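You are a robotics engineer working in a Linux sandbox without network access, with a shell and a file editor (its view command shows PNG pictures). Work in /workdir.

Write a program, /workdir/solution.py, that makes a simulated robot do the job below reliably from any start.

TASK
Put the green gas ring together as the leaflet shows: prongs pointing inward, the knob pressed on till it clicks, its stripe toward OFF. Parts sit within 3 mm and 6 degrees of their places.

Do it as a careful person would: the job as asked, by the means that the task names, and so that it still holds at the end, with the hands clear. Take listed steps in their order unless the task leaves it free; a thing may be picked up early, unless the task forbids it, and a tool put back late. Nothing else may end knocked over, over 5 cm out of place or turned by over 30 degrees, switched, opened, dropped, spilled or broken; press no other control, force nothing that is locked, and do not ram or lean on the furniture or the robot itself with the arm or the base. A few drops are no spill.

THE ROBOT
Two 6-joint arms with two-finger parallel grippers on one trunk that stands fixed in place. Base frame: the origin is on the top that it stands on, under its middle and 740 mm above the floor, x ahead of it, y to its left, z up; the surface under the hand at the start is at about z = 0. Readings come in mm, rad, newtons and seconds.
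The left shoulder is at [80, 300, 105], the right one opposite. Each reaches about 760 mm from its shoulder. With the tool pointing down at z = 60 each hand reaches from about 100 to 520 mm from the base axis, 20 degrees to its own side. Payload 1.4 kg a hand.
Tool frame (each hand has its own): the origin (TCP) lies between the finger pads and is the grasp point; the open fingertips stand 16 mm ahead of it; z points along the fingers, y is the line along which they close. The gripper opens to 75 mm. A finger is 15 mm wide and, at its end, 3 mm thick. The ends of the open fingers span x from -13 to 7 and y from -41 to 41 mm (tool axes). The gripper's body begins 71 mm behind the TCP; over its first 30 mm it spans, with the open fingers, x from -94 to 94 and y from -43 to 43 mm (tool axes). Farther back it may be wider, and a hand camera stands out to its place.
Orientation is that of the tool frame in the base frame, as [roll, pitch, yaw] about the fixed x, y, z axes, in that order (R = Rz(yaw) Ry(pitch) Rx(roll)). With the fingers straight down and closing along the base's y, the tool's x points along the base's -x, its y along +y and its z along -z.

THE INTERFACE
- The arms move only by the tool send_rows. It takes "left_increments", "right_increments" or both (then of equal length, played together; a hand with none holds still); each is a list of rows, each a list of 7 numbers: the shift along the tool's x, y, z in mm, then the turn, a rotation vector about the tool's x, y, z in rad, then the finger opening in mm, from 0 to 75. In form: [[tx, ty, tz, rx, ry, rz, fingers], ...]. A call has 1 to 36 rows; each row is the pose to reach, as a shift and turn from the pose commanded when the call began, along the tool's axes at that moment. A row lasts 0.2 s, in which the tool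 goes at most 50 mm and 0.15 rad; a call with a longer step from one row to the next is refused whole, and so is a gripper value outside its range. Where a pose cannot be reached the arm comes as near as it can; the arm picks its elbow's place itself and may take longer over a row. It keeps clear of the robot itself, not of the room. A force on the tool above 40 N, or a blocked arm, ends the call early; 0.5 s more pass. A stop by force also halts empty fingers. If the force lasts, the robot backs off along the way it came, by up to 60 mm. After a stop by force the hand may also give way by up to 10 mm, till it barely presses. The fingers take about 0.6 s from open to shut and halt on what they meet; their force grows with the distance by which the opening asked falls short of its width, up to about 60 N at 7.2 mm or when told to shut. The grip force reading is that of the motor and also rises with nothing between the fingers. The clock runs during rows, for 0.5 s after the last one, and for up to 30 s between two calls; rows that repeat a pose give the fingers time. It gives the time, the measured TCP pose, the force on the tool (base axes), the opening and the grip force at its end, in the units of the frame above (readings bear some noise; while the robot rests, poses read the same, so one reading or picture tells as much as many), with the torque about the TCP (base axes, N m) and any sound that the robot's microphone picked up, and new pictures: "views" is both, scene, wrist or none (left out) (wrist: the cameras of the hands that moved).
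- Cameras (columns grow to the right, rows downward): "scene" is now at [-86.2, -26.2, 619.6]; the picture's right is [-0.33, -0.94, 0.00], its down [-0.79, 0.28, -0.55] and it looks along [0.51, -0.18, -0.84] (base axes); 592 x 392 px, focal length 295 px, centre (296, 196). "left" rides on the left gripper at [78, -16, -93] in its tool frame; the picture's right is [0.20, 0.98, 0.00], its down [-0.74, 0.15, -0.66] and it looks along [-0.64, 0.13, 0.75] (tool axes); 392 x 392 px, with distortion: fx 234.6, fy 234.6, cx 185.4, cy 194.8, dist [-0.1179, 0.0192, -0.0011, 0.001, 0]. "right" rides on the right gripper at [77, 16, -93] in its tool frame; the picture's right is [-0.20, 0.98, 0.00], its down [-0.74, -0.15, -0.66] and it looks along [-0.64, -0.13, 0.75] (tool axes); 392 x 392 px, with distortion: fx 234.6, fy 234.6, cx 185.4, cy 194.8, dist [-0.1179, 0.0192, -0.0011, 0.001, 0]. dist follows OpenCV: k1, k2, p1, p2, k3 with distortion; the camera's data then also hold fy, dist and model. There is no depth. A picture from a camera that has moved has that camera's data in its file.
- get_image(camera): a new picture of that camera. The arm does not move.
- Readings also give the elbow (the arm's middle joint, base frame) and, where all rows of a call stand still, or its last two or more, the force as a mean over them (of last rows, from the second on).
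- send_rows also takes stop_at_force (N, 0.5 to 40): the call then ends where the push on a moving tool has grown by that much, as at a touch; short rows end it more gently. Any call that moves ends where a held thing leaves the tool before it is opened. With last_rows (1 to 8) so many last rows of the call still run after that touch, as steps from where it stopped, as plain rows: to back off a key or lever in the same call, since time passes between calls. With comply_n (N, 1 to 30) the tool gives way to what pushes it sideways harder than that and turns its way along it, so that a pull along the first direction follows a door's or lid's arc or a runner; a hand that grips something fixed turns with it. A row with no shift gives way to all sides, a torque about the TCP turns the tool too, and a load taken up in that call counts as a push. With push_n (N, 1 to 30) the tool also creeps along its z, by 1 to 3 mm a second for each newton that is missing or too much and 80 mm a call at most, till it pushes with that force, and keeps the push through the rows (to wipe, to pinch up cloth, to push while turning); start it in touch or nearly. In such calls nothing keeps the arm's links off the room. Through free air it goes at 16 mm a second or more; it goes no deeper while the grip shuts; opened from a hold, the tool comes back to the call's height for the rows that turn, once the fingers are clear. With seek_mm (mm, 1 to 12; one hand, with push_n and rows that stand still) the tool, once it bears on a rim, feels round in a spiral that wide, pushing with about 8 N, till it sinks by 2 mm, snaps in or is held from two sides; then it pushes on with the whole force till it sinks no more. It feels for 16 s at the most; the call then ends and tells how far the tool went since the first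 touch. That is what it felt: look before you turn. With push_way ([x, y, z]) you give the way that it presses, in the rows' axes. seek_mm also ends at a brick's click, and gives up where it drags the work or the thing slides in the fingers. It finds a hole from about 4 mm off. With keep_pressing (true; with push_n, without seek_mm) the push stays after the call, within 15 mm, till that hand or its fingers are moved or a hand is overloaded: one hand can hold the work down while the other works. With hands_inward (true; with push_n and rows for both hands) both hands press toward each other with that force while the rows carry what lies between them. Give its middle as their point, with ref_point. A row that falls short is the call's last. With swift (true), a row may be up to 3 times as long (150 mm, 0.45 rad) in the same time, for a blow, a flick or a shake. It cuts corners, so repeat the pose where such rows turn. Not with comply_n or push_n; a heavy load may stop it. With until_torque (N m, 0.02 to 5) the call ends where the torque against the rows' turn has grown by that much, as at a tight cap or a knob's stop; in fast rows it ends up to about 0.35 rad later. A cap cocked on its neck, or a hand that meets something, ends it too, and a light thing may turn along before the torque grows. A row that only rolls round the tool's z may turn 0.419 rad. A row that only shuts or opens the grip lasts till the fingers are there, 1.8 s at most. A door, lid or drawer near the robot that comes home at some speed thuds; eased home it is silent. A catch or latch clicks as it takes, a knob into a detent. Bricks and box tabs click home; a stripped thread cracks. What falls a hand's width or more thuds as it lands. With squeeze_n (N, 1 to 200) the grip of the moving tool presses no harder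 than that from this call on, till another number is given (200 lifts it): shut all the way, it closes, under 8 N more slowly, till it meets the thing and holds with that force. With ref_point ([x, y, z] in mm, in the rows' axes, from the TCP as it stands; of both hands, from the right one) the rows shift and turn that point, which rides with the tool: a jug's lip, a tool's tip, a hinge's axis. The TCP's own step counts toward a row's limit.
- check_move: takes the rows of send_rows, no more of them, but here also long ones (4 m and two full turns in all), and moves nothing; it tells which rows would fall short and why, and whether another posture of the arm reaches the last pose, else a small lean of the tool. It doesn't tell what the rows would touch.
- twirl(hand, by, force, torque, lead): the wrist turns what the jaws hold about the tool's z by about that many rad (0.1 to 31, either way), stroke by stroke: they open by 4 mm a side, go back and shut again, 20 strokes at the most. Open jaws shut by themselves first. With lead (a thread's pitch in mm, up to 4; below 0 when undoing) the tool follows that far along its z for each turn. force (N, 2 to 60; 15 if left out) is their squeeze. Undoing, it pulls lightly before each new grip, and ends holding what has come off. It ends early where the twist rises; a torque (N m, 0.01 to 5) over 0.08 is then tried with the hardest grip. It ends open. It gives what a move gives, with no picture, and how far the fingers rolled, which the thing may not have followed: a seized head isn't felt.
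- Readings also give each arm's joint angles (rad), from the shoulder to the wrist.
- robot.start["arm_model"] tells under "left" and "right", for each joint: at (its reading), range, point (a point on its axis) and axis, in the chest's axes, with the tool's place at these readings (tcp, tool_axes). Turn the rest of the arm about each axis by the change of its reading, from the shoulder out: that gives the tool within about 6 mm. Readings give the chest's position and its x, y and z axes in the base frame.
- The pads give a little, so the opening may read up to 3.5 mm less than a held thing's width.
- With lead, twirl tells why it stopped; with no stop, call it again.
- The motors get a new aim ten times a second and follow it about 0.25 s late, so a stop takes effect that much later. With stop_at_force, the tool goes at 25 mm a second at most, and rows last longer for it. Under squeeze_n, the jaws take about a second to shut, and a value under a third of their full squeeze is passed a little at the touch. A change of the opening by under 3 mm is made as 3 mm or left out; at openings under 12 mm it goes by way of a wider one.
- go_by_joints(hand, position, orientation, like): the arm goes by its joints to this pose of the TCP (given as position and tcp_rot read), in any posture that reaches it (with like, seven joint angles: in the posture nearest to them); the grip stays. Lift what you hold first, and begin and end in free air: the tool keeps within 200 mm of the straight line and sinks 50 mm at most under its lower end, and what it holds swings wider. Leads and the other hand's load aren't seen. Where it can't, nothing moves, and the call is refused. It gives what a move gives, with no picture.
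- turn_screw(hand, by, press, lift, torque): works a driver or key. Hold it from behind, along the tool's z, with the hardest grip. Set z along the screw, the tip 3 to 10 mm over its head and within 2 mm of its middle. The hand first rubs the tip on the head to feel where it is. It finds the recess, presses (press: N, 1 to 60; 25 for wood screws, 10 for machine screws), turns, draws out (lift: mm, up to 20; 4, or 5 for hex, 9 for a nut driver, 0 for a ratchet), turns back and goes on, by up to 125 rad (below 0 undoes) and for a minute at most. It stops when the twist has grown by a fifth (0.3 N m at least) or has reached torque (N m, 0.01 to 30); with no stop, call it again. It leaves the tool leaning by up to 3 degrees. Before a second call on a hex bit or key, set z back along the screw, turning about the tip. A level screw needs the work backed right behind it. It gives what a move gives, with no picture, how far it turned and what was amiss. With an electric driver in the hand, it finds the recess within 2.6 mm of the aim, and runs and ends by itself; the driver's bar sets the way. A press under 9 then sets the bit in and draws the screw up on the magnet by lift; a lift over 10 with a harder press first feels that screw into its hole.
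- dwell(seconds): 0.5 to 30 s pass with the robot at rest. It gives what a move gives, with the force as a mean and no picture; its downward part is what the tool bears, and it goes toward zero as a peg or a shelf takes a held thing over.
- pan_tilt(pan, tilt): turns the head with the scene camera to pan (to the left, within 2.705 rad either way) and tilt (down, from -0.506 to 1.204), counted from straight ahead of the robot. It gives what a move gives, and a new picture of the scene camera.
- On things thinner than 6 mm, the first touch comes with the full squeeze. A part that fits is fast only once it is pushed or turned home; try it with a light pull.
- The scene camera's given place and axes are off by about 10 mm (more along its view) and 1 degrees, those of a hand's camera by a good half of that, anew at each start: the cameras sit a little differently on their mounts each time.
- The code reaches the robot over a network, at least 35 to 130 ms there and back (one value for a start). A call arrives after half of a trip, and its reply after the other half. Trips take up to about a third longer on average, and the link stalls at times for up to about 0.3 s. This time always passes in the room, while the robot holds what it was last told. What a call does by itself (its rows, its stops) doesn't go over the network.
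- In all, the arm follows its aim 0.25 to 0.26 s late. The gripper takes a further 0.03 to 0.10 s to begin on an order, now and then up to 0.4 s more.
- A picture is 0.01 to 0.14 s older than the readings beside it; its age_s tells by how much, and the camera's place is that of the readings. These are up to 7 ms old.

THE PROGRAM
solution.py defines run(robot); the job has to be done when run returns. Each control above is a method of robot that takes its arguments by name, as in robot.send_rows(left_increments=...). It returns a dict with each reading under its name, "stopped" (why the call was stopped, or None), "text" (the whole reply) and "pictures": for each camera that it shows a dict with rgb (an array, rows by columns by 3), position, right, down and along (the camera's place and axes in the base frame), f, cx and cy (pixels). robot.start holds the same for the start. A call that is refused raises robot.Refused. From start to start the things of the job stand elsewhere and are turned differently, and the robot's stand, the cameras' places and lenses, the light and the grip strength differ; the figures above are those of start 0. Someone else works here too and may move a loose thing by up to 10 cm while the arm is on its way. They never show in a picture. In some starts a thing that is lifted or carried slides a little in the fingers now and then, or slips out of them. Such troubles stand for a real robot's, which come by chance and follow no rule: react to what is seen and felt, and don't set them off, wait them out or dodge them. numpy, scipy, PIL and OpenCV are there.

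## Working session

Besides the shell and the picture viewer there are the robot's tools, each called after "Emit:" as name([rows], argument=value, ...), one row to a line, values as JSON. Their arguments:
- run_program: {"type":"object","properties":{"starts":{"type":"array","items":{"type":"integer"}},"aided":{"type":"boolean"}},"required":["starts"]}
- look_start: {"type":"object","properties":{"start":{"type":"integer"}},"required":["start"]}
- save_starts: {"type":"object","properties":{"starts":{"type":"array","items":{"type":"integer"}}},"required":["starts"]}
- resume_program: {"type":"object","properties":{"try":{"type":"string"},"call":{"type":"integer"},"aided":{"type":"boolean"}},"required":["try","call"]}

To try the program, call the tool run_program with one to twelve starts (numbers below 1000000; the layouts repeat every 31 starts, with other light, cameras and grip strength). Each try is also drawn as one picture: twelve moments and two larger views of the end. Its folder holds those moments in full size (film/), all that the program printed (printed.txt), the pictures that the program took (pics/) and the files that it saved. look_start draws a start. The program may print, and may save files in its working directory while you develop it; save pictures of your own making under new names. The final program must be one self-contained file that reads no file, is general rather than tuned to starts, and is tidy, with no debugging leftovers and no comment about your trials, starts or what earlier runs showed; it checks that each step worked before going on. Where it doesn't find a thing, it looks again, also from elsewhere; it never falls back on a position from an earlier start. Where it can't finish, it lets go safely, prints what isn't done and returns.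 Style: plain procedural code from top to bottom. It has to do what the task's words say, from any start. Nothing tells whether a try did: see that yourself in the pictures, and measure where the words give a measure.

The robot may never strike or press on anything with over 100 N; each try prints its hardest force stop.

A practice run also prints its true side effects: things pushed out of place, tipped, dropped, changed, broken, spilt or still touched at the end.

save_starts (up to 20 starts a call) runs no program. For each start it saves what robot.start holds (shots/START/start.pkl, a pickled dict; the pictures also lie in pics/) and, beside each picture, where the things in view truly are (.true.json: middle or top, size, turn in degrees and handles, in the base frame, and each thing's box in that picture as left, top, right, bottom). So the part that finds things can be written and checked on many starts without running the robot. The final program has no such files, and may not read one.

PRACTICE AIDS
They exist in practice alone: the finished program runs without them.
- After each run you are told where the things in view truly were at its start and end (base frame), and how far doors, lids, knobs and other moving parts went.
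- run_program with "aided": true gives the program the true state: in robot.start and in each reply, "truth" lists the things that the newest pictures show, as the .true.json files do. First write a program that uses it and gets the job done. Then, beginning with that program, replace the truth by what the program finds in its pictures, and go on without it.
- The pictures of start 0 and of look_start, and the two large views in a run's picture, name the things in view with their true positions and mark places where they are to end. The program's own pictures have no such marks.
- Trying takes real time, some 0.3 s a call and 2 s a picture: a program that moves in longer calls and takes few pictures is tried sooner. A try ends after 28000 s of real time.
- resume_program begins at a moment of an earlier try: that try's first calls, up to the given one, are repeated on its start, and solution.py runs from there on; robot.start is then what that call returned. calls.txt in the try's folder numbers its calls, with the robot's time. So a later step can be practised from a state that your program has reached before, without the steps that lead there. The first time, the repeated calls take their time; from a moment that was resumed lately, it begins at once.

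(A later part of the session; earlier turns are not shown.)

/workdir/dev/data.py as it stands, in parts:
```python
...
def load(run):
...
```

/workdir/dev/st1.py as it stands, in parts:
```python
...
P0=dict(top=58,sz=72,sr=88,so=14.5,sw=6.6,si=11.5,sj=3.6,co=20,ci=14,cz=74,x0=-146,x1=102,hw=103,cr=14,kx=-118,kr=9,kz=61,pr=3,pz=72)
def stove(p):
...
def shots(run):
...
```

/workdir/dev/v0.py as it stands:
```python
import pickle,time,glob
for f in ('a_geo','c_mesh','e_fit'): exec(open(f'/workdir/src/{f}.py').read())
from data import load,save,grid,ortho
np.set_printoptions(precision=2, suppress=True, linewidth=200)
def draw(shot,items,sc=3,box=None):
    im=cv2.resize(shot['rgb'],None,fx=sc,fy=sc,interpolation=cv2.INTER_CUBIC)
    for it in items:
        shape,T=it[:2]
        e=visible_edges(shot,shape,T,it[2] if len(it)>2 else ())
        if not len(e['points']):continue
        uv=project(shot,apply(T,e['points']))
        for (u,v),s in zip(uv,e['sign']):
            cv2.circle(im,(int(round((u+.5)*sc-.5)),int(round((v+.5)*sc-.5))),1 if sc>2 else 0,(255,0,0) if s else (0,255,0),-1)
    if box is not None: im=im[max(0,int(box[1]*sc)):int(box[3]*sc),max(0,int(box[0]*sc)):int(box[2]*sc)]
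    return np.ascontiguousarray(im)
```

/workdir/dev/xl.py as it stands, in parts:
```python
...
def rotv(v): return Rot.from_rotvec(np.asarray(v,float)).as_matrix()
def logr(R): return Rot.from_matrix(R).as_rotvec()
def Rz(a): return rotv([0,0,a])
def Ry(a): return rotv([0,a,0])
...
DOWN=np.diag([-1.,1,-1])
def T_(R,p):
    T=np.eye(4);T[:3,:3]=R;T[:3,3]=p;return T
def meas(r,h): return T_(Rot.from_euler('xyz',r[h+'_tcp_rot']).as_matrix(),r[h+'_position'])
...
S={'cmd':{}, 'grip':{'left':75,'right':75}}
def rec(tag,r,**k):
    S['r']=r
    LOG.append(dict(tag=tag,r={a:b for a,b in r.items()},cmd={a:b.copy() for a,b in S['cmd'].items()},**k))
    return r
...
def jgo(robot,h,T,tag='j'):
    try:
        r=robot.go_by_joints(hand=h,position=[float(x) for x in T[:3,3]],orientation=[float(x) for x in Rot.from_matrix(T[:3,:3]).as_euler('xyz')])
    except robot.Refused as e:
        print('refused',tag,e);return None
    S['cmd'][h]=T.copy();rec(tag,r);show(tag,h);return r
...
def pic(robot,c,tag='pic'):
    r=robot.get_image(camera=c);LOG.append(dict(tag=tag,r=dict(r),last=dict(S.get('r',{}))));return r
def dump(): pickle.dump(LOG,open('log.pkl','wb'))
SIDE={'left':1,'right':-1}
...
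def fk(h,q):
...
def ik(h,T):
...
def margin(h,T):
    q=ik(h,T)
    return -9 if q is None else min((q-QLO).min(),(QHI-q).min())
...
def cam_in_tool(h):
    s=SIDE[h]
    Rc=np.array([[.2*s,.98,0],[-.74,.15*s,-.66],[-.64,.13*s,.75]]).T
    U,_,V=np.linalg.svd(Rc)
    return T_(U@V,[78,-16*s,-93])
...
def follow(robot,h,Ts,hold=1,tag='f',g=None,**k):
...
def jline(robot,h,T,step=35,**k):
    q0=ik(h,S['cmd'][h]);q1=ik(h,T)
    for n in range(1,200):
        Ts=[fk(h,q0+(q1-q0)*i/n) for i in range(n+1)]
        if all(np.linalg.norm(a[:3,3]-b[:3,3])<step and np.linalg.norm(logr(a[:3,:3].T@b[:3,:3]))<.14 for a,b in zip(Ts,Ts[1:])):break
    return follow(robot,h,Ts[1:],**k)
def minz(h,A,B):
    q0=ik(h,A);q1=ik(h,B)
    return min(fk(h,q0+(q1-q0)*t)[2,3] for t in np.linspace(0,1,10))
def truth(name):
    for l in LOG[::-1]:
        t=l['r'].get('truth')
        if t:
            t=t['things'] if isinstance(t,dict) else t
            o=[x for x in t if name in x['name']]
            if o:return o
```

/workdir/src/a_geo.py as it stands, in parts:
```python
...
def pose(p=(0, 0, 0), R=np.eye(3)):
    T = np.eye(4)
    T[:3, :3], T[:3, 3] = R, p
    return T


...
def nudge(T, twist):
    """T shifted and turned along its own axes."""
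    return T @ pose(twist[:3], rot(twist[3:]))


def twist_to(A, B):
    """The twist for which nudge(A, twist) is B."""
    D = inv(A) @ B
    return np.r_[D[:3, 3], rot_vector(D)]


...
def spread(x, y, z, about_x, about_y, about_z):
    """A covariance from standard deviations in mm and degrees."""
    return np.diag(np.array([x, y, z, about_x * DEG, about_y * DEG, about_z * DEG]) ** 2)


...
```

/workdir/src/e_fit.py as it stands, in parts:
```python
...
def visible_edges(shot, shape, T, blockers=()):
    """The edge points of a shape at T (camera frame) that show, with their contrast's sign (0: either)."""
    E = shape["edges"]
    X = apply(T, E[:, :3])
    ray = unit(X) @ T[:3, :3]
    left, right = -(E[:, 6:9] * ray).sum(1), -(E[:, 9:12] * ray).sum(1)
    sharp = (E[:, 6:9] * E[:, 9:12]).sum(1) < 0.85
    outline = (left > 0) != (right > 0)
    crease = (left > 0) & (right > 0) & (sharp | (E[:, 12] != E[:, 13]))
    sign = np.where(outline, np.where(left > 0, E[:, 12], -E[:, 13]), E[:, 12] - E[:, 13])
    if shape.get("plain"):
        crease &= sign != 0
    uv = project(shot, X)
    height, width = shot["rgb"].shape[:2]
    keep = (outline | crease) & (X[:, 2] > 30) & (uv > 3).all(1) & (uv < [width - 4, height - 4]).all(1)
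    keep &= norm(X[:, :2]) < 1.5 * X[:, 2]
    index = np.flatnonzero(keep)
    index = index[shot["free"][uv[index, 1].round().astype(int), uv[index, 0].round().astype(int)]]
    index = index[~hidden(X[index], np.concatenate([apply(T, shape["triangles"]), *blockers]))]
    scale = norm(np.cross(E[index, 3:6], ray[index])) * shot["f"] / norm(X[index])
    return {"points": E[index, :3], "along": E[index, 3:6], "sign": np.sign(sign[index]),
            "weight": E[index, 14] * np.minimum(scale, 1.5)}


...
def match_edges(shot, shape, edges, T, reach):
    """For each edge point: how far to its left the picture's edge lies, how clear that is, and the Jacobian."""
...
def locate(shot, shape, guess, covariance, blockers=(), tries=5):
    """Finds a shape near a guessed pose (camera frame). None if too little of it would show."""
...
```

View /workdir/v/a.png

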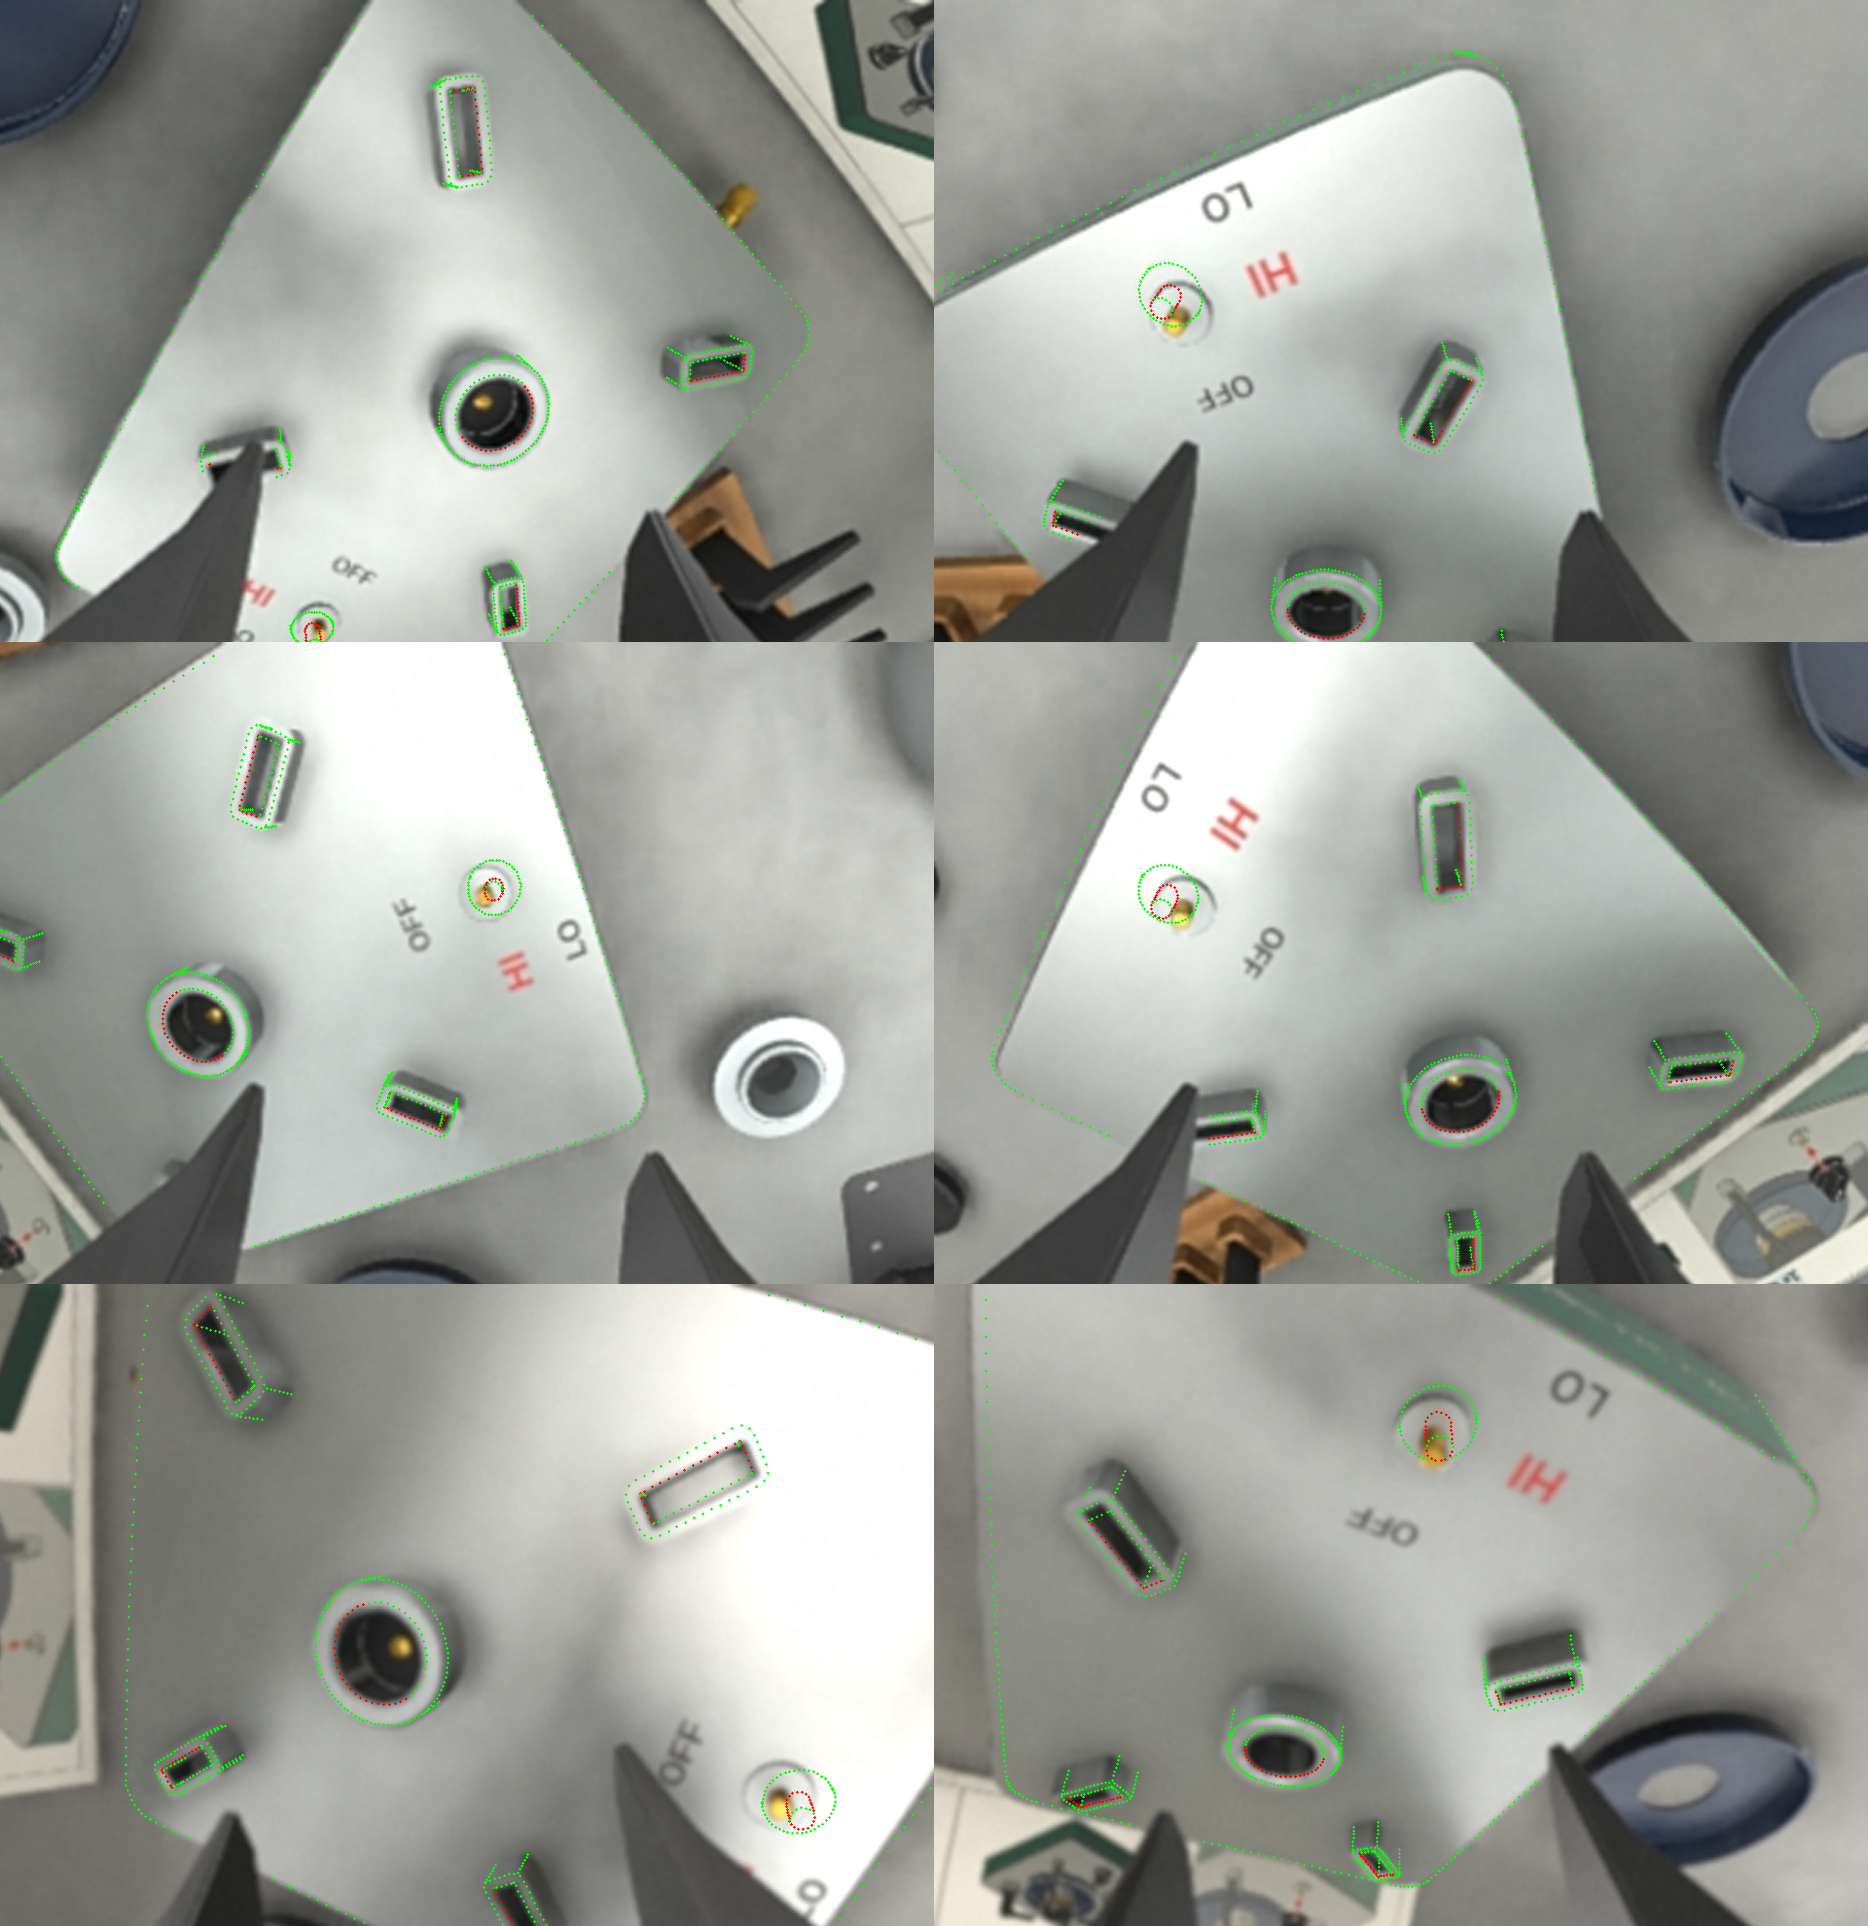

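```bash
cd /workdir/dev; python3 - <<'E'
s=open('../src/e_fit.py').read()
s=s.replace("""    sign = np.where(outline, np.where(left > 0, E[:, 12], -E[:, 13]), E[:, 12] - E[:, 13])
""","""    sign = np.where(outline & (E[:, 12] == E[:, 13]), np.sign(left) * E[:, 12], E[:, 12] - E[:, 13])
""").replace("""return {"points": E[index, :3],""","""return {"index": index, "points": E[index, :3],""")
open('../src/e_fit.py','w').write(s)
E
cat >> v0.py <<'E'
def ba(build,P,free,obs,reaches=(3,3,2,2,1.5,1.5),pw=0.05,verbose=True):
    """obs: dicts with shot,T,guess,prior,blockers(optional),group(optional: shared object pose given C cam pose)"""
    P=dict(P)
    for reach in reaches:
        M=build(P);dM=[]
        for k in free:
            for e in (1e-4,-1e-4):
                M2=build({**P,k:P[k]+e})
                if M2['edges'].shape==M['edges'].shape:break
            dM.append((M2['edges'][:,:3]-M['edges'][:,:3])/e)
        dM=np.stack(dM,-1);n=len(free)
        Z=[]
        for o in obs:
            e=visible_edges(o['shot'],M,o['T'],o.get('blockers',()))
            if len(e['index'])<10:continue
            off,clear,J=match_edges(o['shot'],M,e,o['T'],reach)
            Jp=(J[:,:3,None]*dM[e['index']]).sum(1)
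            Z.append([o,off,clear*e['weight'],J,Jp,np.zeros(6),e['weight'].sum()])
        dp=np.zeros(n)
        for it in range(4):
            H=np.eye(n)*pw;g=np.zeros(n);tmp=[];sh=[]
            for z in Z:
                o,off,c,J,Jp,st,am=z
                miss=off-J@st-Jp@dp;w=c/(1+(miss/(.4*reach))**2)**2
                A=np.linalg.inv((J.T*w)@J+o['prior']);B=(J.T*w)@Jp;b=(J.T*w)@off+o['prior']@twist_to(o['T'],o['guess'])
                H+=(Jp.T*w)@Jp-B.T@A@B;g+=(Jp.T*w)@off-B.T@A@b;tmp.append((A,B,b))
                o['share']=(c*np.exp(-.5*(miss/.7)**2)).sum()/am;sh.append(o['share'])
                o['info']=(J.T*w)@J
            dp=np.linalg.solve(H,g)
            for z,(A,B,b) in zip(Z,tmp):z[5]=A@(b-B@dp)
        for z in Z:z[0]['T']=nudge(z[0]['T'],z[5])
        for k,d in zip(free,dp):P[k]+=d
        if verbose:print(reach,'share %.3f'%np.mean(sh),'max step %.2f'%abs(dp).max())
    sd=np.sqrt(np.diag(np.linalg.inv(H)))
    print(', '.join(f'{k}={P[k]:.2f}({s:.2f})' for k,s in zip(free,sd)))
    return P
E
cat > st2.py <<'E'
from st1 import *
P=dict(P0,kx=-114.5,x0=-142)
M=stove(P);obs=[]
for run in ('006_start21','006_start4','006_start22','006_start12'):
    for d in shots(run):
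        G=inv(d['T'])@d['S'];C=spread(9,9,6,2.5,2.5,2.5)
        r=locate(d['shot'],M,G,C)
        d.update(C=d['T'],T=r['pose'],guess=G,prior=np.linalg.inv(C),share=r['share']);obs.append(d)
print(np.sort([o['share'] for o in obs])[::8])
free=[k for k in P if k not in('hw','cz')]
P=ba(stove,P,free,[o for o in obs if o['share']>.35],reaches=(3,3,3,2,2,2,1.5,1.5,1.5))
pickle.dump((P,obs),open('st2.pkl','wb'))
E
time python3 st2.py
```

```text
[0.32 0.4  0.45 0.46 0.47 0.48 0.49 0.5  0.5  0.51 0.53 0.53 0.54 0.55 0.55 0.56 0.56 0.56 0.57 0.58 0.59 0.59 0.6  0.62]Traceback (most recent call last):
  File "/workdir/dev/st2.py", line 11, in <module>
    P=ba(stove,P,free,[o for o in obs if o['share']>.35],reaches=(3,3,3,2,2,2,1.5,1.5,1.5))
  File "/workdir/dev/v0.py", line 25, in ba
    dM.append((M2['edges'][:,:3]-M['edges'][:,:3])/e)
               ~~~~~~~~~~~~~~~~~^~~~~~~~~~~~~~~~~
ValueError: operands could not be broadcast together with shapes (4004,3) (4018,3) 

real	0m32.077s
user	0m58.304s
sys	0m3.955s
```

```bash
cd /workdir/dev; sed -i 's/^    P=dict(P)$/    P={k:v+(np.random.rand()*.01 if k in free else 0) for k,v in P.items()}/' v0.py; export OMP_NUM_THREADS=1 OPENBLAS_NUM_THREADS=1; time python3 st2.py
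```

```text
[0.32 0.4  0.45 0.46 0.47 0.48 0.49 0.5  0.5  0.51 0.53 0.53 0.54 0.55 0.55 0.56 0.56 0.56 0.57 0.58 0.59 0.59 0.6  0.62]
3 share 0.600 max step 2.00
3 share 0.638 max step 0.81
3 share 0.650 max step 0.37
2 share 0.656 max step 0.16
2 share 0.658 max step 0.06
2 share 0.659 max step 0.03
1.5 share 0.658 max step 0.05
1.5 share 0.657 max step 0.02
1.5 share 0.656 max step 0.02
top=57.42(0.05), sz=70.70(0.03), sr=88.30(0.02), so=15.19(0.03), sw=7.03(0.02), si=11.69(0.02), sj=3.43(0.01), co=20.01(0.02), ci=12.82(0.02), x0=-143.07(0.04), x1=102.96(0.06), cr=14.81(0.14), kx=-112.40(0.03), kr=8.33(0.02), kz=60.41(0.08), pr=2.93(0.02), pz=68.91(0.09)
real	0m45.045s
user	0m43.062s
sys	0m5.184s
```

```bash
cd /workdir/dev; cat > cal1.py <<'E'
from st1 import *
import xl
from scipy.optimize import least_squares
P,obs=pickle.load(open('st2.pkl','rb'))
obs=[o for o in obs if 'info' in o]
for o in obs:
    o['q']=xl.ik(o['h'],xl.meas(o['r'],o['h']));o['S']=o['S']@pose([-3,0,0])
    o['X']=inv(xl.meas(o['r'],o['h']))@o['C']
for h in xl.SIDE:
    X=np.mean([o['X'] for o in obs if o['h']==h],0);print(h);print(np.round(X,4).tolist())
def axes(h,q):
    J=[]
    T=xl.fk(h,q)
    for j in range(6):
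        d=np.zeros(6);d[j]=1e-6;J.append(twist_to(T,xl.fk(h,q+d))/1e-6)
    return np.array(J).T
def grav(q):
    a=q[1];b=q[1]+q[2]-.2402;c=q[1]+q[2]+q[3]
    return np.array([np.sin(a),np.sin(b),np.sin(c)])
def fit(O,model,n,sig):
    def res(x,raw=False):
        out=[]
        for o in O:
            C=model(o,x[9:])@nudge(o['X'],x[3:9])
            Tp=inv(C)@nudge(o['S'],[x[0],x[1],0,0,0,x[2]])
            e=twist_to(o['T'],Tp)
            if raw:
                out.append(twist_to(C@inv(o['X']),nudge(o['S'],[x[0],x[1],0,0,0,x[2]])@inv(o['T'])@inv(o['X']))/[1,1,1,DEG,DEG,DEG]);continue
            L=np.linalg.cholesky(np.linalg.inv(np.linalg.inv(o['info'])*2+spread(.2,.2,.2,.05,.05,.05)))
            out.append(L.T@e)
        if raw:return np.array(out)
        return np.r_[np.concatenate(out),x/np.r_[.4,.4,.3*DEG,[5]*3,[.7*DEG]*3,sig]]
    r=least_squares(res,np.zeros(9+n),x_scale=np.r_[.4,.4,.3*DEG,[5]*3,[.7*DEG]*3,sig])
    return r.x,res(r.x,True)
def m1(o,x):return xl.fk(o['h'],o['q']+x[:6])
def m2(o,x):
    g=grav(o['q']);q=o['q']+x[:6]
    q[1]+=x[6]*(g[0]+.6*g[1]+.2*g[2]);q[2]+=x[7]*(g[1]+.35*g[2]);q[3]+=x[8]*g[2]
    return xl.fk(o['h'],q)
def m3(o,x):return xl.fk(o['h'],o['q']*(1+x[6:12])+x[:6])
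if __name__=='__main__':
  for run in sorted({o['run'] for o in obs}):
    for h in xl.SIDE:
        O=[o for o in obs if o['run']==run and o['h']==h]
        for m,n,sig in ((m1,6,[.04]*6),(m2,9,[.04]*9),(m3,12,[.04]*12)):
            x,e=fit(O,m,n,sig)
            print(run[4:],h,m.__name__,'mount',x[3:6],x[6:9]/DEG,'par',x[9:]/DEG,'rms',e.std(0))
E
time python3 cal1.py
```

```text
left
[[0.203, -0.7388, -0.6426, 77.5811], [0.9792, 0.153, 0.1335, -15.9122], [-0.0003, -0.6563, 0.7545, -93.0094], [0.0, 0.0, 0.0, 1.0]]
right
[[-0.2026, -0.7384, -0.6431, 77.5573], [0.9793, -0.1531, -0.1327, 16.0558], [-0.0005, -0.6567, 0.7542, -93.9259], [0.0, 0.0, 0.0, 1.0]]
start12 left m1 mount [-3.38  1.5  -8.2 ] [-0.26  0.39  0.52] par [ 0.88  0.31  0.13 -1.19  0.66  0.5 ] rms [1.23 1.05 0.76 0.37 0.56 0.21]
start12 left m2 mount [-3.18  2.09 -8.43] [-0.19  0.34  0.45] par [ 0.94 -0.59  1.16 -1.48  0.73  0.52  0.6  -0.42  0.28] rms [1.14 0.99 0.61 0.35 0.51 0.22]
start12 left m3 mount [-3.    3.14 -9.56] [-0.17  0.31  0.47] par [ 1.14  0.01  0.47 -2.07  0.3   0.52 -0.22  0.63  0.21  0.27  0.27 -0.06] rms [1.13 1.   0.59 0.36 0.5  0.21]
start12 right m1 mount [ 0.82 -6.08 -3.76] [ 0.18  0.41 -0.55] par [-0.29  0.21  0.19  2.2   2.05 -3.11] rms [0.9  0.99 0.38 0.28 0.31 0.18]
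start12 right m2 mount [ 0.92 -8.1  -1.7 ] [ 0.12  0.4  -0.42] par [-0.26  1.3  -0.96  2.73  2.08 -3.11 -0.68 -0.11  1.48] rms [0.91 0.94 0.33 0.32 0.34 0.19]
start12 right m3 mount [ 0.63 -5.49 -4.76] [ 0.12  0.46 -0.47] par [ 0.71  1.71 -1.9   2.08  1.83 -3.11 -1.1  -0.78  0.46  0.24  0.15  0.04] rms [0.98 0.93 0.43 0.32 0.35 0.22]
start21 left m1 mount [-6.83  2.66  0.51] [0.42 0.14 0.16] par [-0.62  0.08 -0.12  1.37 -0.43  1.99] rms [0.76 0.67 0.5  0.26 0.2  0.18]
start21 left m2 mount [-6.27  2.4   1.1 ] [ 0.47 -0.02  0.28] par [-0.59 -0.27 -0.57  1.25 -0.4   2.29  0.25  0.46  1.17] rms [0.69 0.52 0.45 0.23 0.18 0.17]
start21 left m3 mount [-6.48  1.58  1.79] [0.43 0.01 0.21] par [-0.35  0.52 -1.06  3.29  0.16  2.09 -0.35 -0.09  0.   -0.98 -0.4   0.04] rms [0.74 0.64 0.45 0.27 0.19 0.17]
start21 right m1 mount [-1.31 -0.79 -3.82] [-0.24  0.69 -0.5 ] par [ 1.    0.01  0.39 -1.74  0.2  -3.04] rms [1.11 0.9  0.89 0.39 0.46 0.17]
start21 right m2 mount [-1.17 -0.35 -3.87] [-0.18  0.65 -0.44] par [ 1.06 -1.38  0.48 -2.07  0.28 -3.03  1.04  0.49  0.54] rms [1.07 0.9  0.89 0.38 0.41 0.17]
start21 right m3 mount [-0.98  0.8  -4.93] [-0.2   0.62 -0.4 ] par [ 1.36 -0.43  2.82 -0.88  0.33 -3.06 -0.3  -0.12 -0.99 -1.15 -0.    0.02] rms [0.98 0.93 0.84 0.36 0.38 0.17]
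start22 left m1 mount [-0.62  2.97  5.78] [0.01 0.12 0.03] par [-1.92  0.05  0.36  1.64 -2.33  3.27] rms [0.94 0.89 0.65 0.34 0.35 0.2 ]
start22 left m2 mount [-0.79  2.86  5.87] [-0.01  0.15 -0.06] par [-1.91 -0.39  1.44  1.51 -2.29  3.18  0.33 -0.89  0.68] rms [0.86 0.88 0.58 0.34 0.33 0.2 ]
start22 left m3 mount [-0.75  3.81  5.14] [-0.02  0.15 -0.06] par [-1.43  0.19  1.19  1.88 -1.95  3.2  -0.56 -0.24 -0.47 -0.37 -0.24  0.03] rms [0.86 0.83 0.66 0.34 0.35 0.18]
start22 right m1 mount [-2.43  0.89 -5.41] [ 0.16  0.15 -0.23] par [ 1.03  0.03  0.27 -0.51  0.99 -4.6 ] rms [0.73 0.64 0.56 0.15 0.28 0.14]
start22 right m2 mount [-2.41  0.59 -5.  ] [ 0.16  0.15 -0.24] par [ 1.03 -0.11 -0.73 -0.44  0.99 -4.65  0.15  0.86  0.14] rms [0.73 0.62 0.52 0.15 0.27 0.14]
start22 right m3 mount [-2.43  0.53 -5.08] [ 0.15  0.15 -0.23] par [ 1.18  0.29 -0.39  0.01  0.87 -4.66 -0.19  0.07  0.13 -0.27  0.07 -0.08] rms [0.74 0.63 0.48 0.14 0.28 0.12]
start4 left m1 mount [ 5.15 -6.08  7.62] [ 0.42 -0.14 -0.58] par [-1.98 -0.01  0.28  2.88 -1.56 -1.8 ] rms [5.   4.64 3.1  2.   2.5  0.79]
start4 left m2 mount [ 4.84 -7.73  9.48] [ 0.47 -0.03 -0.61] par [-2.02  0.11 -2.57  3.37 -1.61 -2.01  0.26  1.69  1.05] rms [4.85 4.36 3.11 2.04 2.57 0.78]
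start4 left m3 mount [ 5.08 -6.12  6.96] [ 0.39 -0.16 -0.47] par [-1.17  1.4  -2.97  3.23 -2.14 -1.97 -1.05  0.25  0.93  0.24  0.36 -0.04] rms [5.02 4.47 3.17 2.1  2.58 0.81]
start4 right m1 mount [-2.25 -1.36 10.02] [-0.2  -0.42  0.01] par [-0.63 -0.35  0.92  0.45  0.47  2.34] rms [0.82 0.61 0.66 0.25 0.28 0.22]
start4 right m2 mount [-2.31 -1.88 10.76] [-0.19 -0.39 -0.05] par [-0.63 -0.59  0.23  0.55  0.45  2.33  0.24  0.47  0.53] rms [0.79 0.59 0.6  0.24 0.28 0.22]
start4 right m3 mount [-2.12 -0.18  8.95] [-0.19 -0.45  0.05] par [-0.09  0.19  0.39  0.31  0.27  2.23 -0.67 -0.07  0.11  0.04  0.1   0.06] rms [0.86 0.63 0.59 0.27 0.29 0.19]
real	0m12.560s
user	0m12.138s
sys	0m0.587s
```

```bash
cd /workdir/dev; export OMP_NUM_THREADS=1 OPENBLAS_NUM_THREADS=1; cat > cal2.py <<'E'
from cal1 import *
rows=[]
for run in sorted({o['run'] for o in obs}):
    L=pickle.load(open(f'../runs/{run}/log.pkl','rb'))
    cm={l['r']['time_s']:l['cmd'] for l in L if 'cmd' in l}
    for h in xl.SIDE:
        O=[o for o in obs if o['run']==run and o['h']==h]
        for k,o in enumerate(O):
            o['qc']=xl.ik(h,cm[o['r']['time_s']][h]);o['dq']=o['qc']-O[k-1]['qc']
        O=O[1:]
        x,e=fit(O,m1,6,[.04]*6)
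        O=[o for o,v in zip(O,e) if abs(v[3:]).max()<2.5]
        x,e=fit(O,m1,6,[.04]*6)
        def m4(o,x):return xl.fk(o['h'],o['q']+x[:6]+x[6:]*np.sign(o['dq']))
        x4,e4=fit(O,m4,12,[.04]*6+[.01]*6)
        def m5(o,x):
            s=xl.SIDE[h];T=xl.fk(h,o['q']);J=axes(h,o['q']);g=T[:3,:3].T@[0,0,-1]
            tau=J.T@np.r_[g,np.cross([-40,0,-110],g)]
            return xl.fk(o['h'],o['q']+x[:6]+x[6:]*np.tanh(tau/5))
        x5,e5=fit(O,m5,12,[.04]*6+[.01]*6)
        print(run[4:],h,len(O),e.std(0),'|dir',x4[15:]/DEG,e4.std(0),'|grav',x5[15:]/DEG,e5.std(0))
        lag=np.array([(o['qc']-o['q'])*np.sign(o['dq']) for o in O])/DEG
        b=np.array([(o['qc']-o['q']) for o in O])/DEG
        print('      lag',lag.mean(0),lag.std(0),'bias',b.mean(0))
E
time python3 cal2.py
```

```text
left
[[0.203, -0.7388, -0.6426, 77.5811], [0.9792, 0.153, 0.1335, -15.9122], [-0.0003, -0.6563, 0.7545, -93.0094], [0.0, 0.0, 0.0, 1.0]]
right
[[-0.2026, -0.7384, -0.6431, 77.5573], [0.9793, -0.1531, -0.1327, 16.0558], [-0.0005, -0.6567, 0.7542, -93.9259], [0.0, 0.0, 0.0, 1.0]]Traceback (most recent call last):
  File "/workdir/dev/cal2.py", line 9, in <module>
    o['qc']=xl.ik(h,cm[o['r']['time_s']][h]);o['dq']=o['qc']-O[k-1]['qc']
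                                                             ~~~~~~^^^^^^
KeyError: 'qc'

real	0m0.959s
user	0m0.361s
sys	0m0.598s
```

```bash
cd /workdir/dev; export OMP_NUM_THREADS=1 OPENBLAS_NUM_THREADS=1; sed -i "s/O\[k-1\]\['qc'\]/O[max(k-1,0)]['qc']/" cal2.py; time python3 cal2.py | tail -n +5
```

```text
start12 left 23 [1.23 1.06 0.76 0.37 0.57 0.21] |dir [-0.18 -0.    0.   -0.04 -0.07 -0.04] [1.02 0.8  0.65 0.37 0.55 0.15] |grav [-0.    0.02  0.01  0.01 -0.06  0.43] [1.2  1.07 0.74 0.37 0.56 0.2 ]
      lag [0.26 0.58 0.57 0.48 0.45 0.46] [0.11 0.32 0.28 0.29 0.13 0.16] bias [-0.02 -0.05 -0.05  0.   -0.1  -0.05]
start12 right 23 [0.93 0.99 0.38 0.27 0.3  0.19] |dir [-0.18 -0.06  0.02 -0.01 -0.03 -0.01] [0.66 0.66 0.54 0.24 0.27 0.12] |grav [-0.    0.02  0.    0.29 -0.07  0.48] [0.9  0.89 0.46 0.27 0.33 0.18]
      lag [0.23 0.53 0.46 0.4  0.53 0.41] [0.13 0.2  0.27 0.24 0.14 0.18] bias [ 0.05 -0.06 -0.   -0.02  0.07 -0.02]
start21 left 23 [0.77 0.65 0.48 0.27 0.2  0.18] |dir [-0.15 -0.03  0.02 -0.02 -0.08  0.01] [0.6  0.69 0.4  0.3  0.21 0.14] |grav [-0.    0.   -0.02  0.17  0.05 -0.02] [0.69 0.5  0.5  0.23 0.17 0.17]
      lag [0.3  0.73 0.52 0.62 0.56 0.5 ] [0.1  0.2  0.25 0.19 0.19 0.16] bias [-0.04 -0.07 -0.02  0.03  0.01 -0.01]
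start21 right 23 [1.07 0.88 0.85 0.4  0.45 0.17] |dir [-0.13 -0.01 -0.02 -0.05 -0.05 -0.01] [0.81 0.87 0.75 0.39 0.43 0.13] |grav [ 0.   -0.01  0.03  0.07  0.02  0.39] [1.06 0.87 0.86 0.4  0.43 0.17]
      lag [0.18 0.74 0.45 0.59 0.41 0.35] [0.08 0.29 0.34 0.23 0.12 0.14] bias [ 0.04 -0.04 -0.08 -0.06  0.08  0.02]
start22 left 23 [0.97 0.84 0.66 0.31 0.36 0.21] |dir [-0.16 -0.05 -0.06 -0.09 -0.1  -0.02] [0.73 0.67 0.59 0.3  0.35 0.15] |grav [-0.   -0.    0.01  0.18  0.13  0.35] [0.84 0.82 0.71 0.31 0.35 0.18]
      lag [0.27 0.75 0.49 0.48 0.59 0.45] [0.12 0.26 0.36 0.2  0.19 0.22] bias [ 0.03 -0.18 -0.04 -0.    0.07 -0.02]
start22 right 23 [0.74 0.65 0.57 0.15 0.28 0.14] |dir [-0.13  0.02  0.02  0.01 -0.04 -0.04] [0.64 0.42 0.52 0.14 0.26 0.09] |grav [ 0.    0.    0.01  0.04 -0.03  0.76] [0.77 0.65 0.55 0.15 0.28 0.12]
      lag [0.2  0.69 0.43 0.48 0.46 0.58] [0.11 0.21 0.39 0.32 0.17 0.17] bias [-0.04 -0.11 -0.1  -0.01 -0.04 -0.11]
start4 left 16 [2.27 1.28 2.1  0.96 0.91 0.33] |dir [-0.14 -0.16  0.03 -0.06 -0.04 -0.08] [2.21 1.2  2.06 0.88 0.94 0.28] |grav [-0.    0.02 -0.02  0.19 -0.18  0.67] [2.11 1.25 2.06 0.97 0.97 0.28]
      lag [0.21 0.64 0.61 0.57 0.36 0.43] [0.19 0.25 0.5  0.28 0.27 0.2 ] bias [ 0.03  0.23 -0.36  0.24 -0.04  0.02]
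start4 right 23 [0.84 0.62 0.67 0.26 0.29 0.22] |dir [-0.16 -0.04 -0.01 -0.04 -0.08 -0.07] [0.65 0.53 0.57 0.23 0.33 0.15] |grav [-0.   -0.01  0.05  0.26 -0.08  0.22] [0.77 0.63 0.65 0.25 0.28 0.22]
      lag [0.27 0.75 0.57 0.51 0.59 0.52] [0.13 0.27 0.31 0.25 0.15 0.17] bias [ 0.    0.12 -0.08 -0.13 -0.05  0.01]
real	0m33.949s
user	0m33.235s
sys	0m0.696s
```

```bash
cd /workdir/dev; cat > k1.py <<'E'
from xl import *
def jac(h,q):
    T=fk(h,q);J=[]
    for j in range(6):
        d=np.zeros(6);d[j]=1e-6;U=fk(h,q+d);J.append(np.r_[(U[:3,3]-T[:3,3])/1000,logr(U[:3,:3]@T[:3,:3].T)]/1e-6)
    return np.array(J).T
if __name__=='__main__':
 for run in ('006_start21','006_start12'):
  L=pickle.load(open(f'../runs/{run}/log.pkl','rb'))
  for h in SIDE:
    E=[];TT=[]
    for l in L:
        if l.get('h')==h:
            r=l['r'];q=ik(h,meas(r,h));E.append(ik(h,l['cmd'][h])-q)
            TT.append(jac(h,q).T@np.r_[r[h+'_contact_force'],r[h+'_torque']])
    E=np.array(E);TT=np.array(TT)
    print(run,h,'K',np.array([np.polyfit(E[:,j],TT[:,j],1)[0] for j in range(6)]),'corr',np.array([np.corrcoef(E[:,j],TT[:,j])[0,1] for j in range(6)]),'tau',abs(TT).mean(0))
E
python3 k1.py
cat > e4.py <<'E'
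def run(robot):
    rec('start',robot.start)
    rng=np.random.default_rng(int(abs(robot.start['left_position'][2])*1000))
    b=truth('gas ring body')[0];c=np.array(b['centre'])
    homes={}
    for h in SIDE:
        homes[h]=T_(Ry(-.3)@DOWN,[330,330*SIDE[h],190])
        jgo(robot,h,homes[h])
    def views(h,tgt,n,dmin,dmax,zmin,tag,tilt=.25,jit=15):
        k=0
        for it in range(20000):
            t=np.array(tgt,float)+[*rng.uniform(-jit,jit,2),0]
            R=rotv([*rng.normal(0,tilt,2),0])@Rz(rng.uniform(-3.1,3.1))@DOWN
            d=rng.uniform(dmin,dmax)
            T=T_(R,t-R@np.array([-d*.25,0,d]))
            if margin(h,T)<.04 or T[2,3]<zmin or R[2,2]>-.8 or T[0,3]>c[0]+80:continue
            cam=(T@cam_in_tool(h))[:3,3]
            if cam[2]<125 or np.hypot(cam[0]+10,cam[1])<110 or np.hypot(*(T[:2,3]+[10,0]))<110:continue
            U=T.copy();U[2,3]=max(U[2,3],125);C=S['cmd'][h].copy();C[2,3]=max(C[2,3],125)
            if margin(h,U)<0 or margin(h,C)<0 or minz(h,C,U)<110:continue
            jline(robot,h,C,hold=0);jline(robot,h,U,hold=0);jline(robot,h,T);pic(robot,h,tag);k+=1
            if k==n:break
    def fingers(h):
        for g in (75,60,45,30,15,0,75):
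            follow(robot,h,[S['cmd'][h]]*3,g=g);pic(robot,h,'fingers')
    def hyst(h):
        q0=ik(h,S['cmd'][h])
        for a in list(np.arange(0,1.6,.1))+list(np.arange(1.6,-1.6,-.2))+list(np.arange(-1.6,1.7,.4)):
            follow(robot,h,[fk(h,q0+np.radians(a)*np.array([.6,1,-1,1,1,1]))],hold=0,tag='hyst')
        for k in range(3):follow(robot,h,[S['cmd'][h]]*10,tag='hyst')
    h='left'
    views(h,[c[0]-20,c[1],55],8,50,120,108,'stove',.15,30)
    fingers(h)
    for n in ('dish','head','flame'):
        t=truth(n)[0];views(h,t['centre'],9,*((50,120,60) if n=='dish' else (30,80,50)),n)
    fingers(h)
    C=S['cmd'][h].copy();C[2,3]=max(C[2,3],125);jline(robot,h,C);jline(robot,h,homes[h]);hyst(h)
    h='right'
    views(h,[c[0]-20,c[1],55],8,50,120,108,'stove',.15,30)
    fingers(h)
    for n in ('cap','knob'):
        t=truth(n)[0];views(h,t['centre'],10,30,80,50,n)
    views(h,np.mean([t['centre'] for t in truth('rack') if 'support' in t['name']],0)+[20,0,40],14,50,110,110,'rack',.3)
    jline(robot,h,homes[h]);hyst(h)
    dump()
E
cat xl.py e4.py > ../solution.py
```

```text
006_start21 left K [ -60.95   29.66 -118.87   14.44    8.24    1.54] corr [-0.71  0.67 -0.83  0.17  0.67  0.12] tau [0.41 0.5  1.3  0.9  0.11 0.12]
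006_start21 right K [ -19.09   24.31 -108.73   58.69   -5.87   -6.53] corr [-0.16  0.54 -0.7   0.58 -0.39 -0.23] tau [0.31 0.51 1.32 0.97 0.09 0.13]
006_start12 left K [ -25.64   26.1  -105.26   18.59    1.1    -9.58] corr [-0.41  0.56 -0.75  0.17  0.08 -0.51] tau [0.24 0.49 1.29 0.88 0.09 0.13]
006_start12 right K [ -53.81   34.45 -106.49   17.81    5.27   -2.8 ] corr [-0.77  0.73 -0.77  0.16  0.36 -0.16] tau [0.28 0.43 1.19 0.84 0.11 0.11]
```

Emit:
run_program(starts=[21,12], aided=true)

```text
start 21: the program ran to its end; ended at 474 s after 443 calls; force stops 0; side effects: none; picture: runs/007_start21/film.png
truly, at the start (base frame, mm): gas ring body middle [312.0, 5.0, 37.0], turned -90.0 degrees; enamel drip dish middle [345.0, 230.0, 10.0], turned -107.0 degrees; burner head middle [122.0, 123.0, 16.0], turned 67.0 degrees; brass flame ring middle [287.0, 400.0, 7.0], turned -124.0 degrees; burner cap middle [159.0, -242.0, 8.0], turned 44.0 degrees; iron pot prong middle [344.0, -169.0, 44.0], turned 162.0 degrees; iron pot prong middle [332.0, -207.0, 44.0], turned 162.0 degrees; iron pot prong middle [320.0, -245.0, 44.0], turned 162.0 degrees; iron pot prong middle [307.0, -283.0, 44.0], turned 162.0 degrees; gas ring knob middle [112.0, -70.0, 14.0], turned -155.0 degrees; support rack middle [307.0, -220.0, 12.0], turned -108.0 degrees; wooden plunger middle [370.0, -485.0, 29.0], turned -90.0 degrees; drain plate middle [275.0, -485.0, 6.0], turned -90.0 degrees; leaflet middle [588.0, -63.0, 133.0], turned -89.0 degrees; rubber buffer middle [197.0, -520.0, 8.0], turned 90.0 degrees; press bar middle [380.0, -685.0, 7.0], turned -90.0 degrees
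truly, at the end (base frame, mm): gas ring body middle [312.0, 5.0, 37.0], turned -90.0 degrees; enamel drip dish middle [345.0, 230.0, 10.0], turned -107.0 degrees; burner head middle [122.0, 123.0, 16.0], turned 67.0 degrees; brass flame ring middle [287.0, 400.0, 7.0], turned -124.0 degrees; burner cap middle [159.0, -242.0, 8.0], turned 44.0 degrees; iron pot prong middle [344.0, -169.0, 44.0], turned 162.0 degrees; iron pot prong middle [332.0, -207.0, 44.0], turned 162.0 degrees; iron pot prong middle [320.0, -245.0, 44.0], turned 162.0 degrees; iron pot prong middle [307.0, -283.0, 44.0], turned 162.0 degrees; gas ring knob middle [112.0, -70.0, 14.0], turned -155.0 degrees; support rack middle [307.0, -220.0, 12.0], turned -108.0 degrees; rubber buffer middle [197.0, -455.0, 8.0], turned 90.0 degrees; rubber buffer middle [197.0, -520.0, 8.0], turned 90.0 degrees; wooden plunger middle [370.0, -485.0, 29.0], turned -90.0 degrees; leaflet middle [588.0, -63.0, 133.0], turned -89.0 degrees

start 12: the program ran to its end; ended at 457 s after 443 calls; force stops 1, the hardest at 40 N; side effects: none; picture: runs/007_start12/film.png
truly, at the start (base frame, mm): gas ring body middle [285.0, -4.0, 37.0], turned -92.0 degrees; enamel drip dish middle [429.0, 286.0, 10.0], turned 117.0 degrees; burner head middle [255.0, 226.0, 16.0], turned -178.0 degrees; brass flame ring middle [78.0, 124.0, 7.0], turned 61.0 degrees; burner cap middle [255.0, -171.0, 8.0], turned 88.0 degrees; iron pot prong middle [364.0, -171.0, 44.0], turned -168.0 degrees; iron pot prong middle [372.0, -210.0, 44.0], turned -168.0 degrees; iron pot prong middle [381.0, -249.0, 44.0], turned -168.0 degrees; iron pot prong middle [389.0, -288.0, 44.0], turned -168.0 degrees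; gas ring knob middle [162.0, -214.0, 14.0], turned -37.0 degrees; support rack middle [357.0, -234.0, 12.0], turned -78.0 degrees; wooden plunger middle [370.0, -485.0, 29.0], turned -90.0 degrees; drain plate middle [275.0, -485.0, 6.0], turned -90.0 degrees; leaflet middle [592.0, -48.0, 133.0], turned -98.0 degrees; rubber buffer middle [197.0, -520.0, 8.0], turned 90.0 degrees; press bar middle [380.0, -685.0, 7.0], turned -90.0 degrees
truly, at the end (base frame, mm): gas ring body middle [285.0, -4.0, 37.0], turned -92.0 degrees; enamel drip dish middle [429.0, 286.0, 10.0], turned 117.0 degrees; burner head middle [255.0, 226.0, 16.0], turned -178.0 degrees; brass flame ring middle [78.0, 124.0, 7.0], turned 61.0 degrees; burner cap middle [255.0, -171.0, 8.0], turned 88.0 degrees; iron pot prong middle [364.0, -171.0, 44.0], turned -168.0 degrees; iron pot prong middle [372.0, -210.0, 44.0], turned -168.0 degrees; iron pot prong middle [381.0, -249.0, 44.0], turned -168.0 degrees; iron pot prong middle [389.0, -288.0, 44.0], turned -168.0 degrees; gas ring knob middle [162.0, -214.0, 14.0], turned -37.0 degrees; rubber buffer middle [197.0, -455.0, 8.0], turned 90.0 degrees; rubber buffer middle [197.0, -520.0, 8.0], turned 90.0 degrees; drain plate middle [275.0, -484.0, 6.0], turned -90.0 degrees; tofu press base middle [255.0, -685.0, 67.0], turned -90.0 degrees; wooden plunger middle [370.0, -485.0, 29.0], turned -90.0 degrees; support rack middle [357.0, -234.0, 12.0], turned -78.0 degrees
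stopped f stopped in row 3 (right hand): the force on the tool passed its limit at 40 N (the readings are from after the stop); the commanded pose is now the measured one
```

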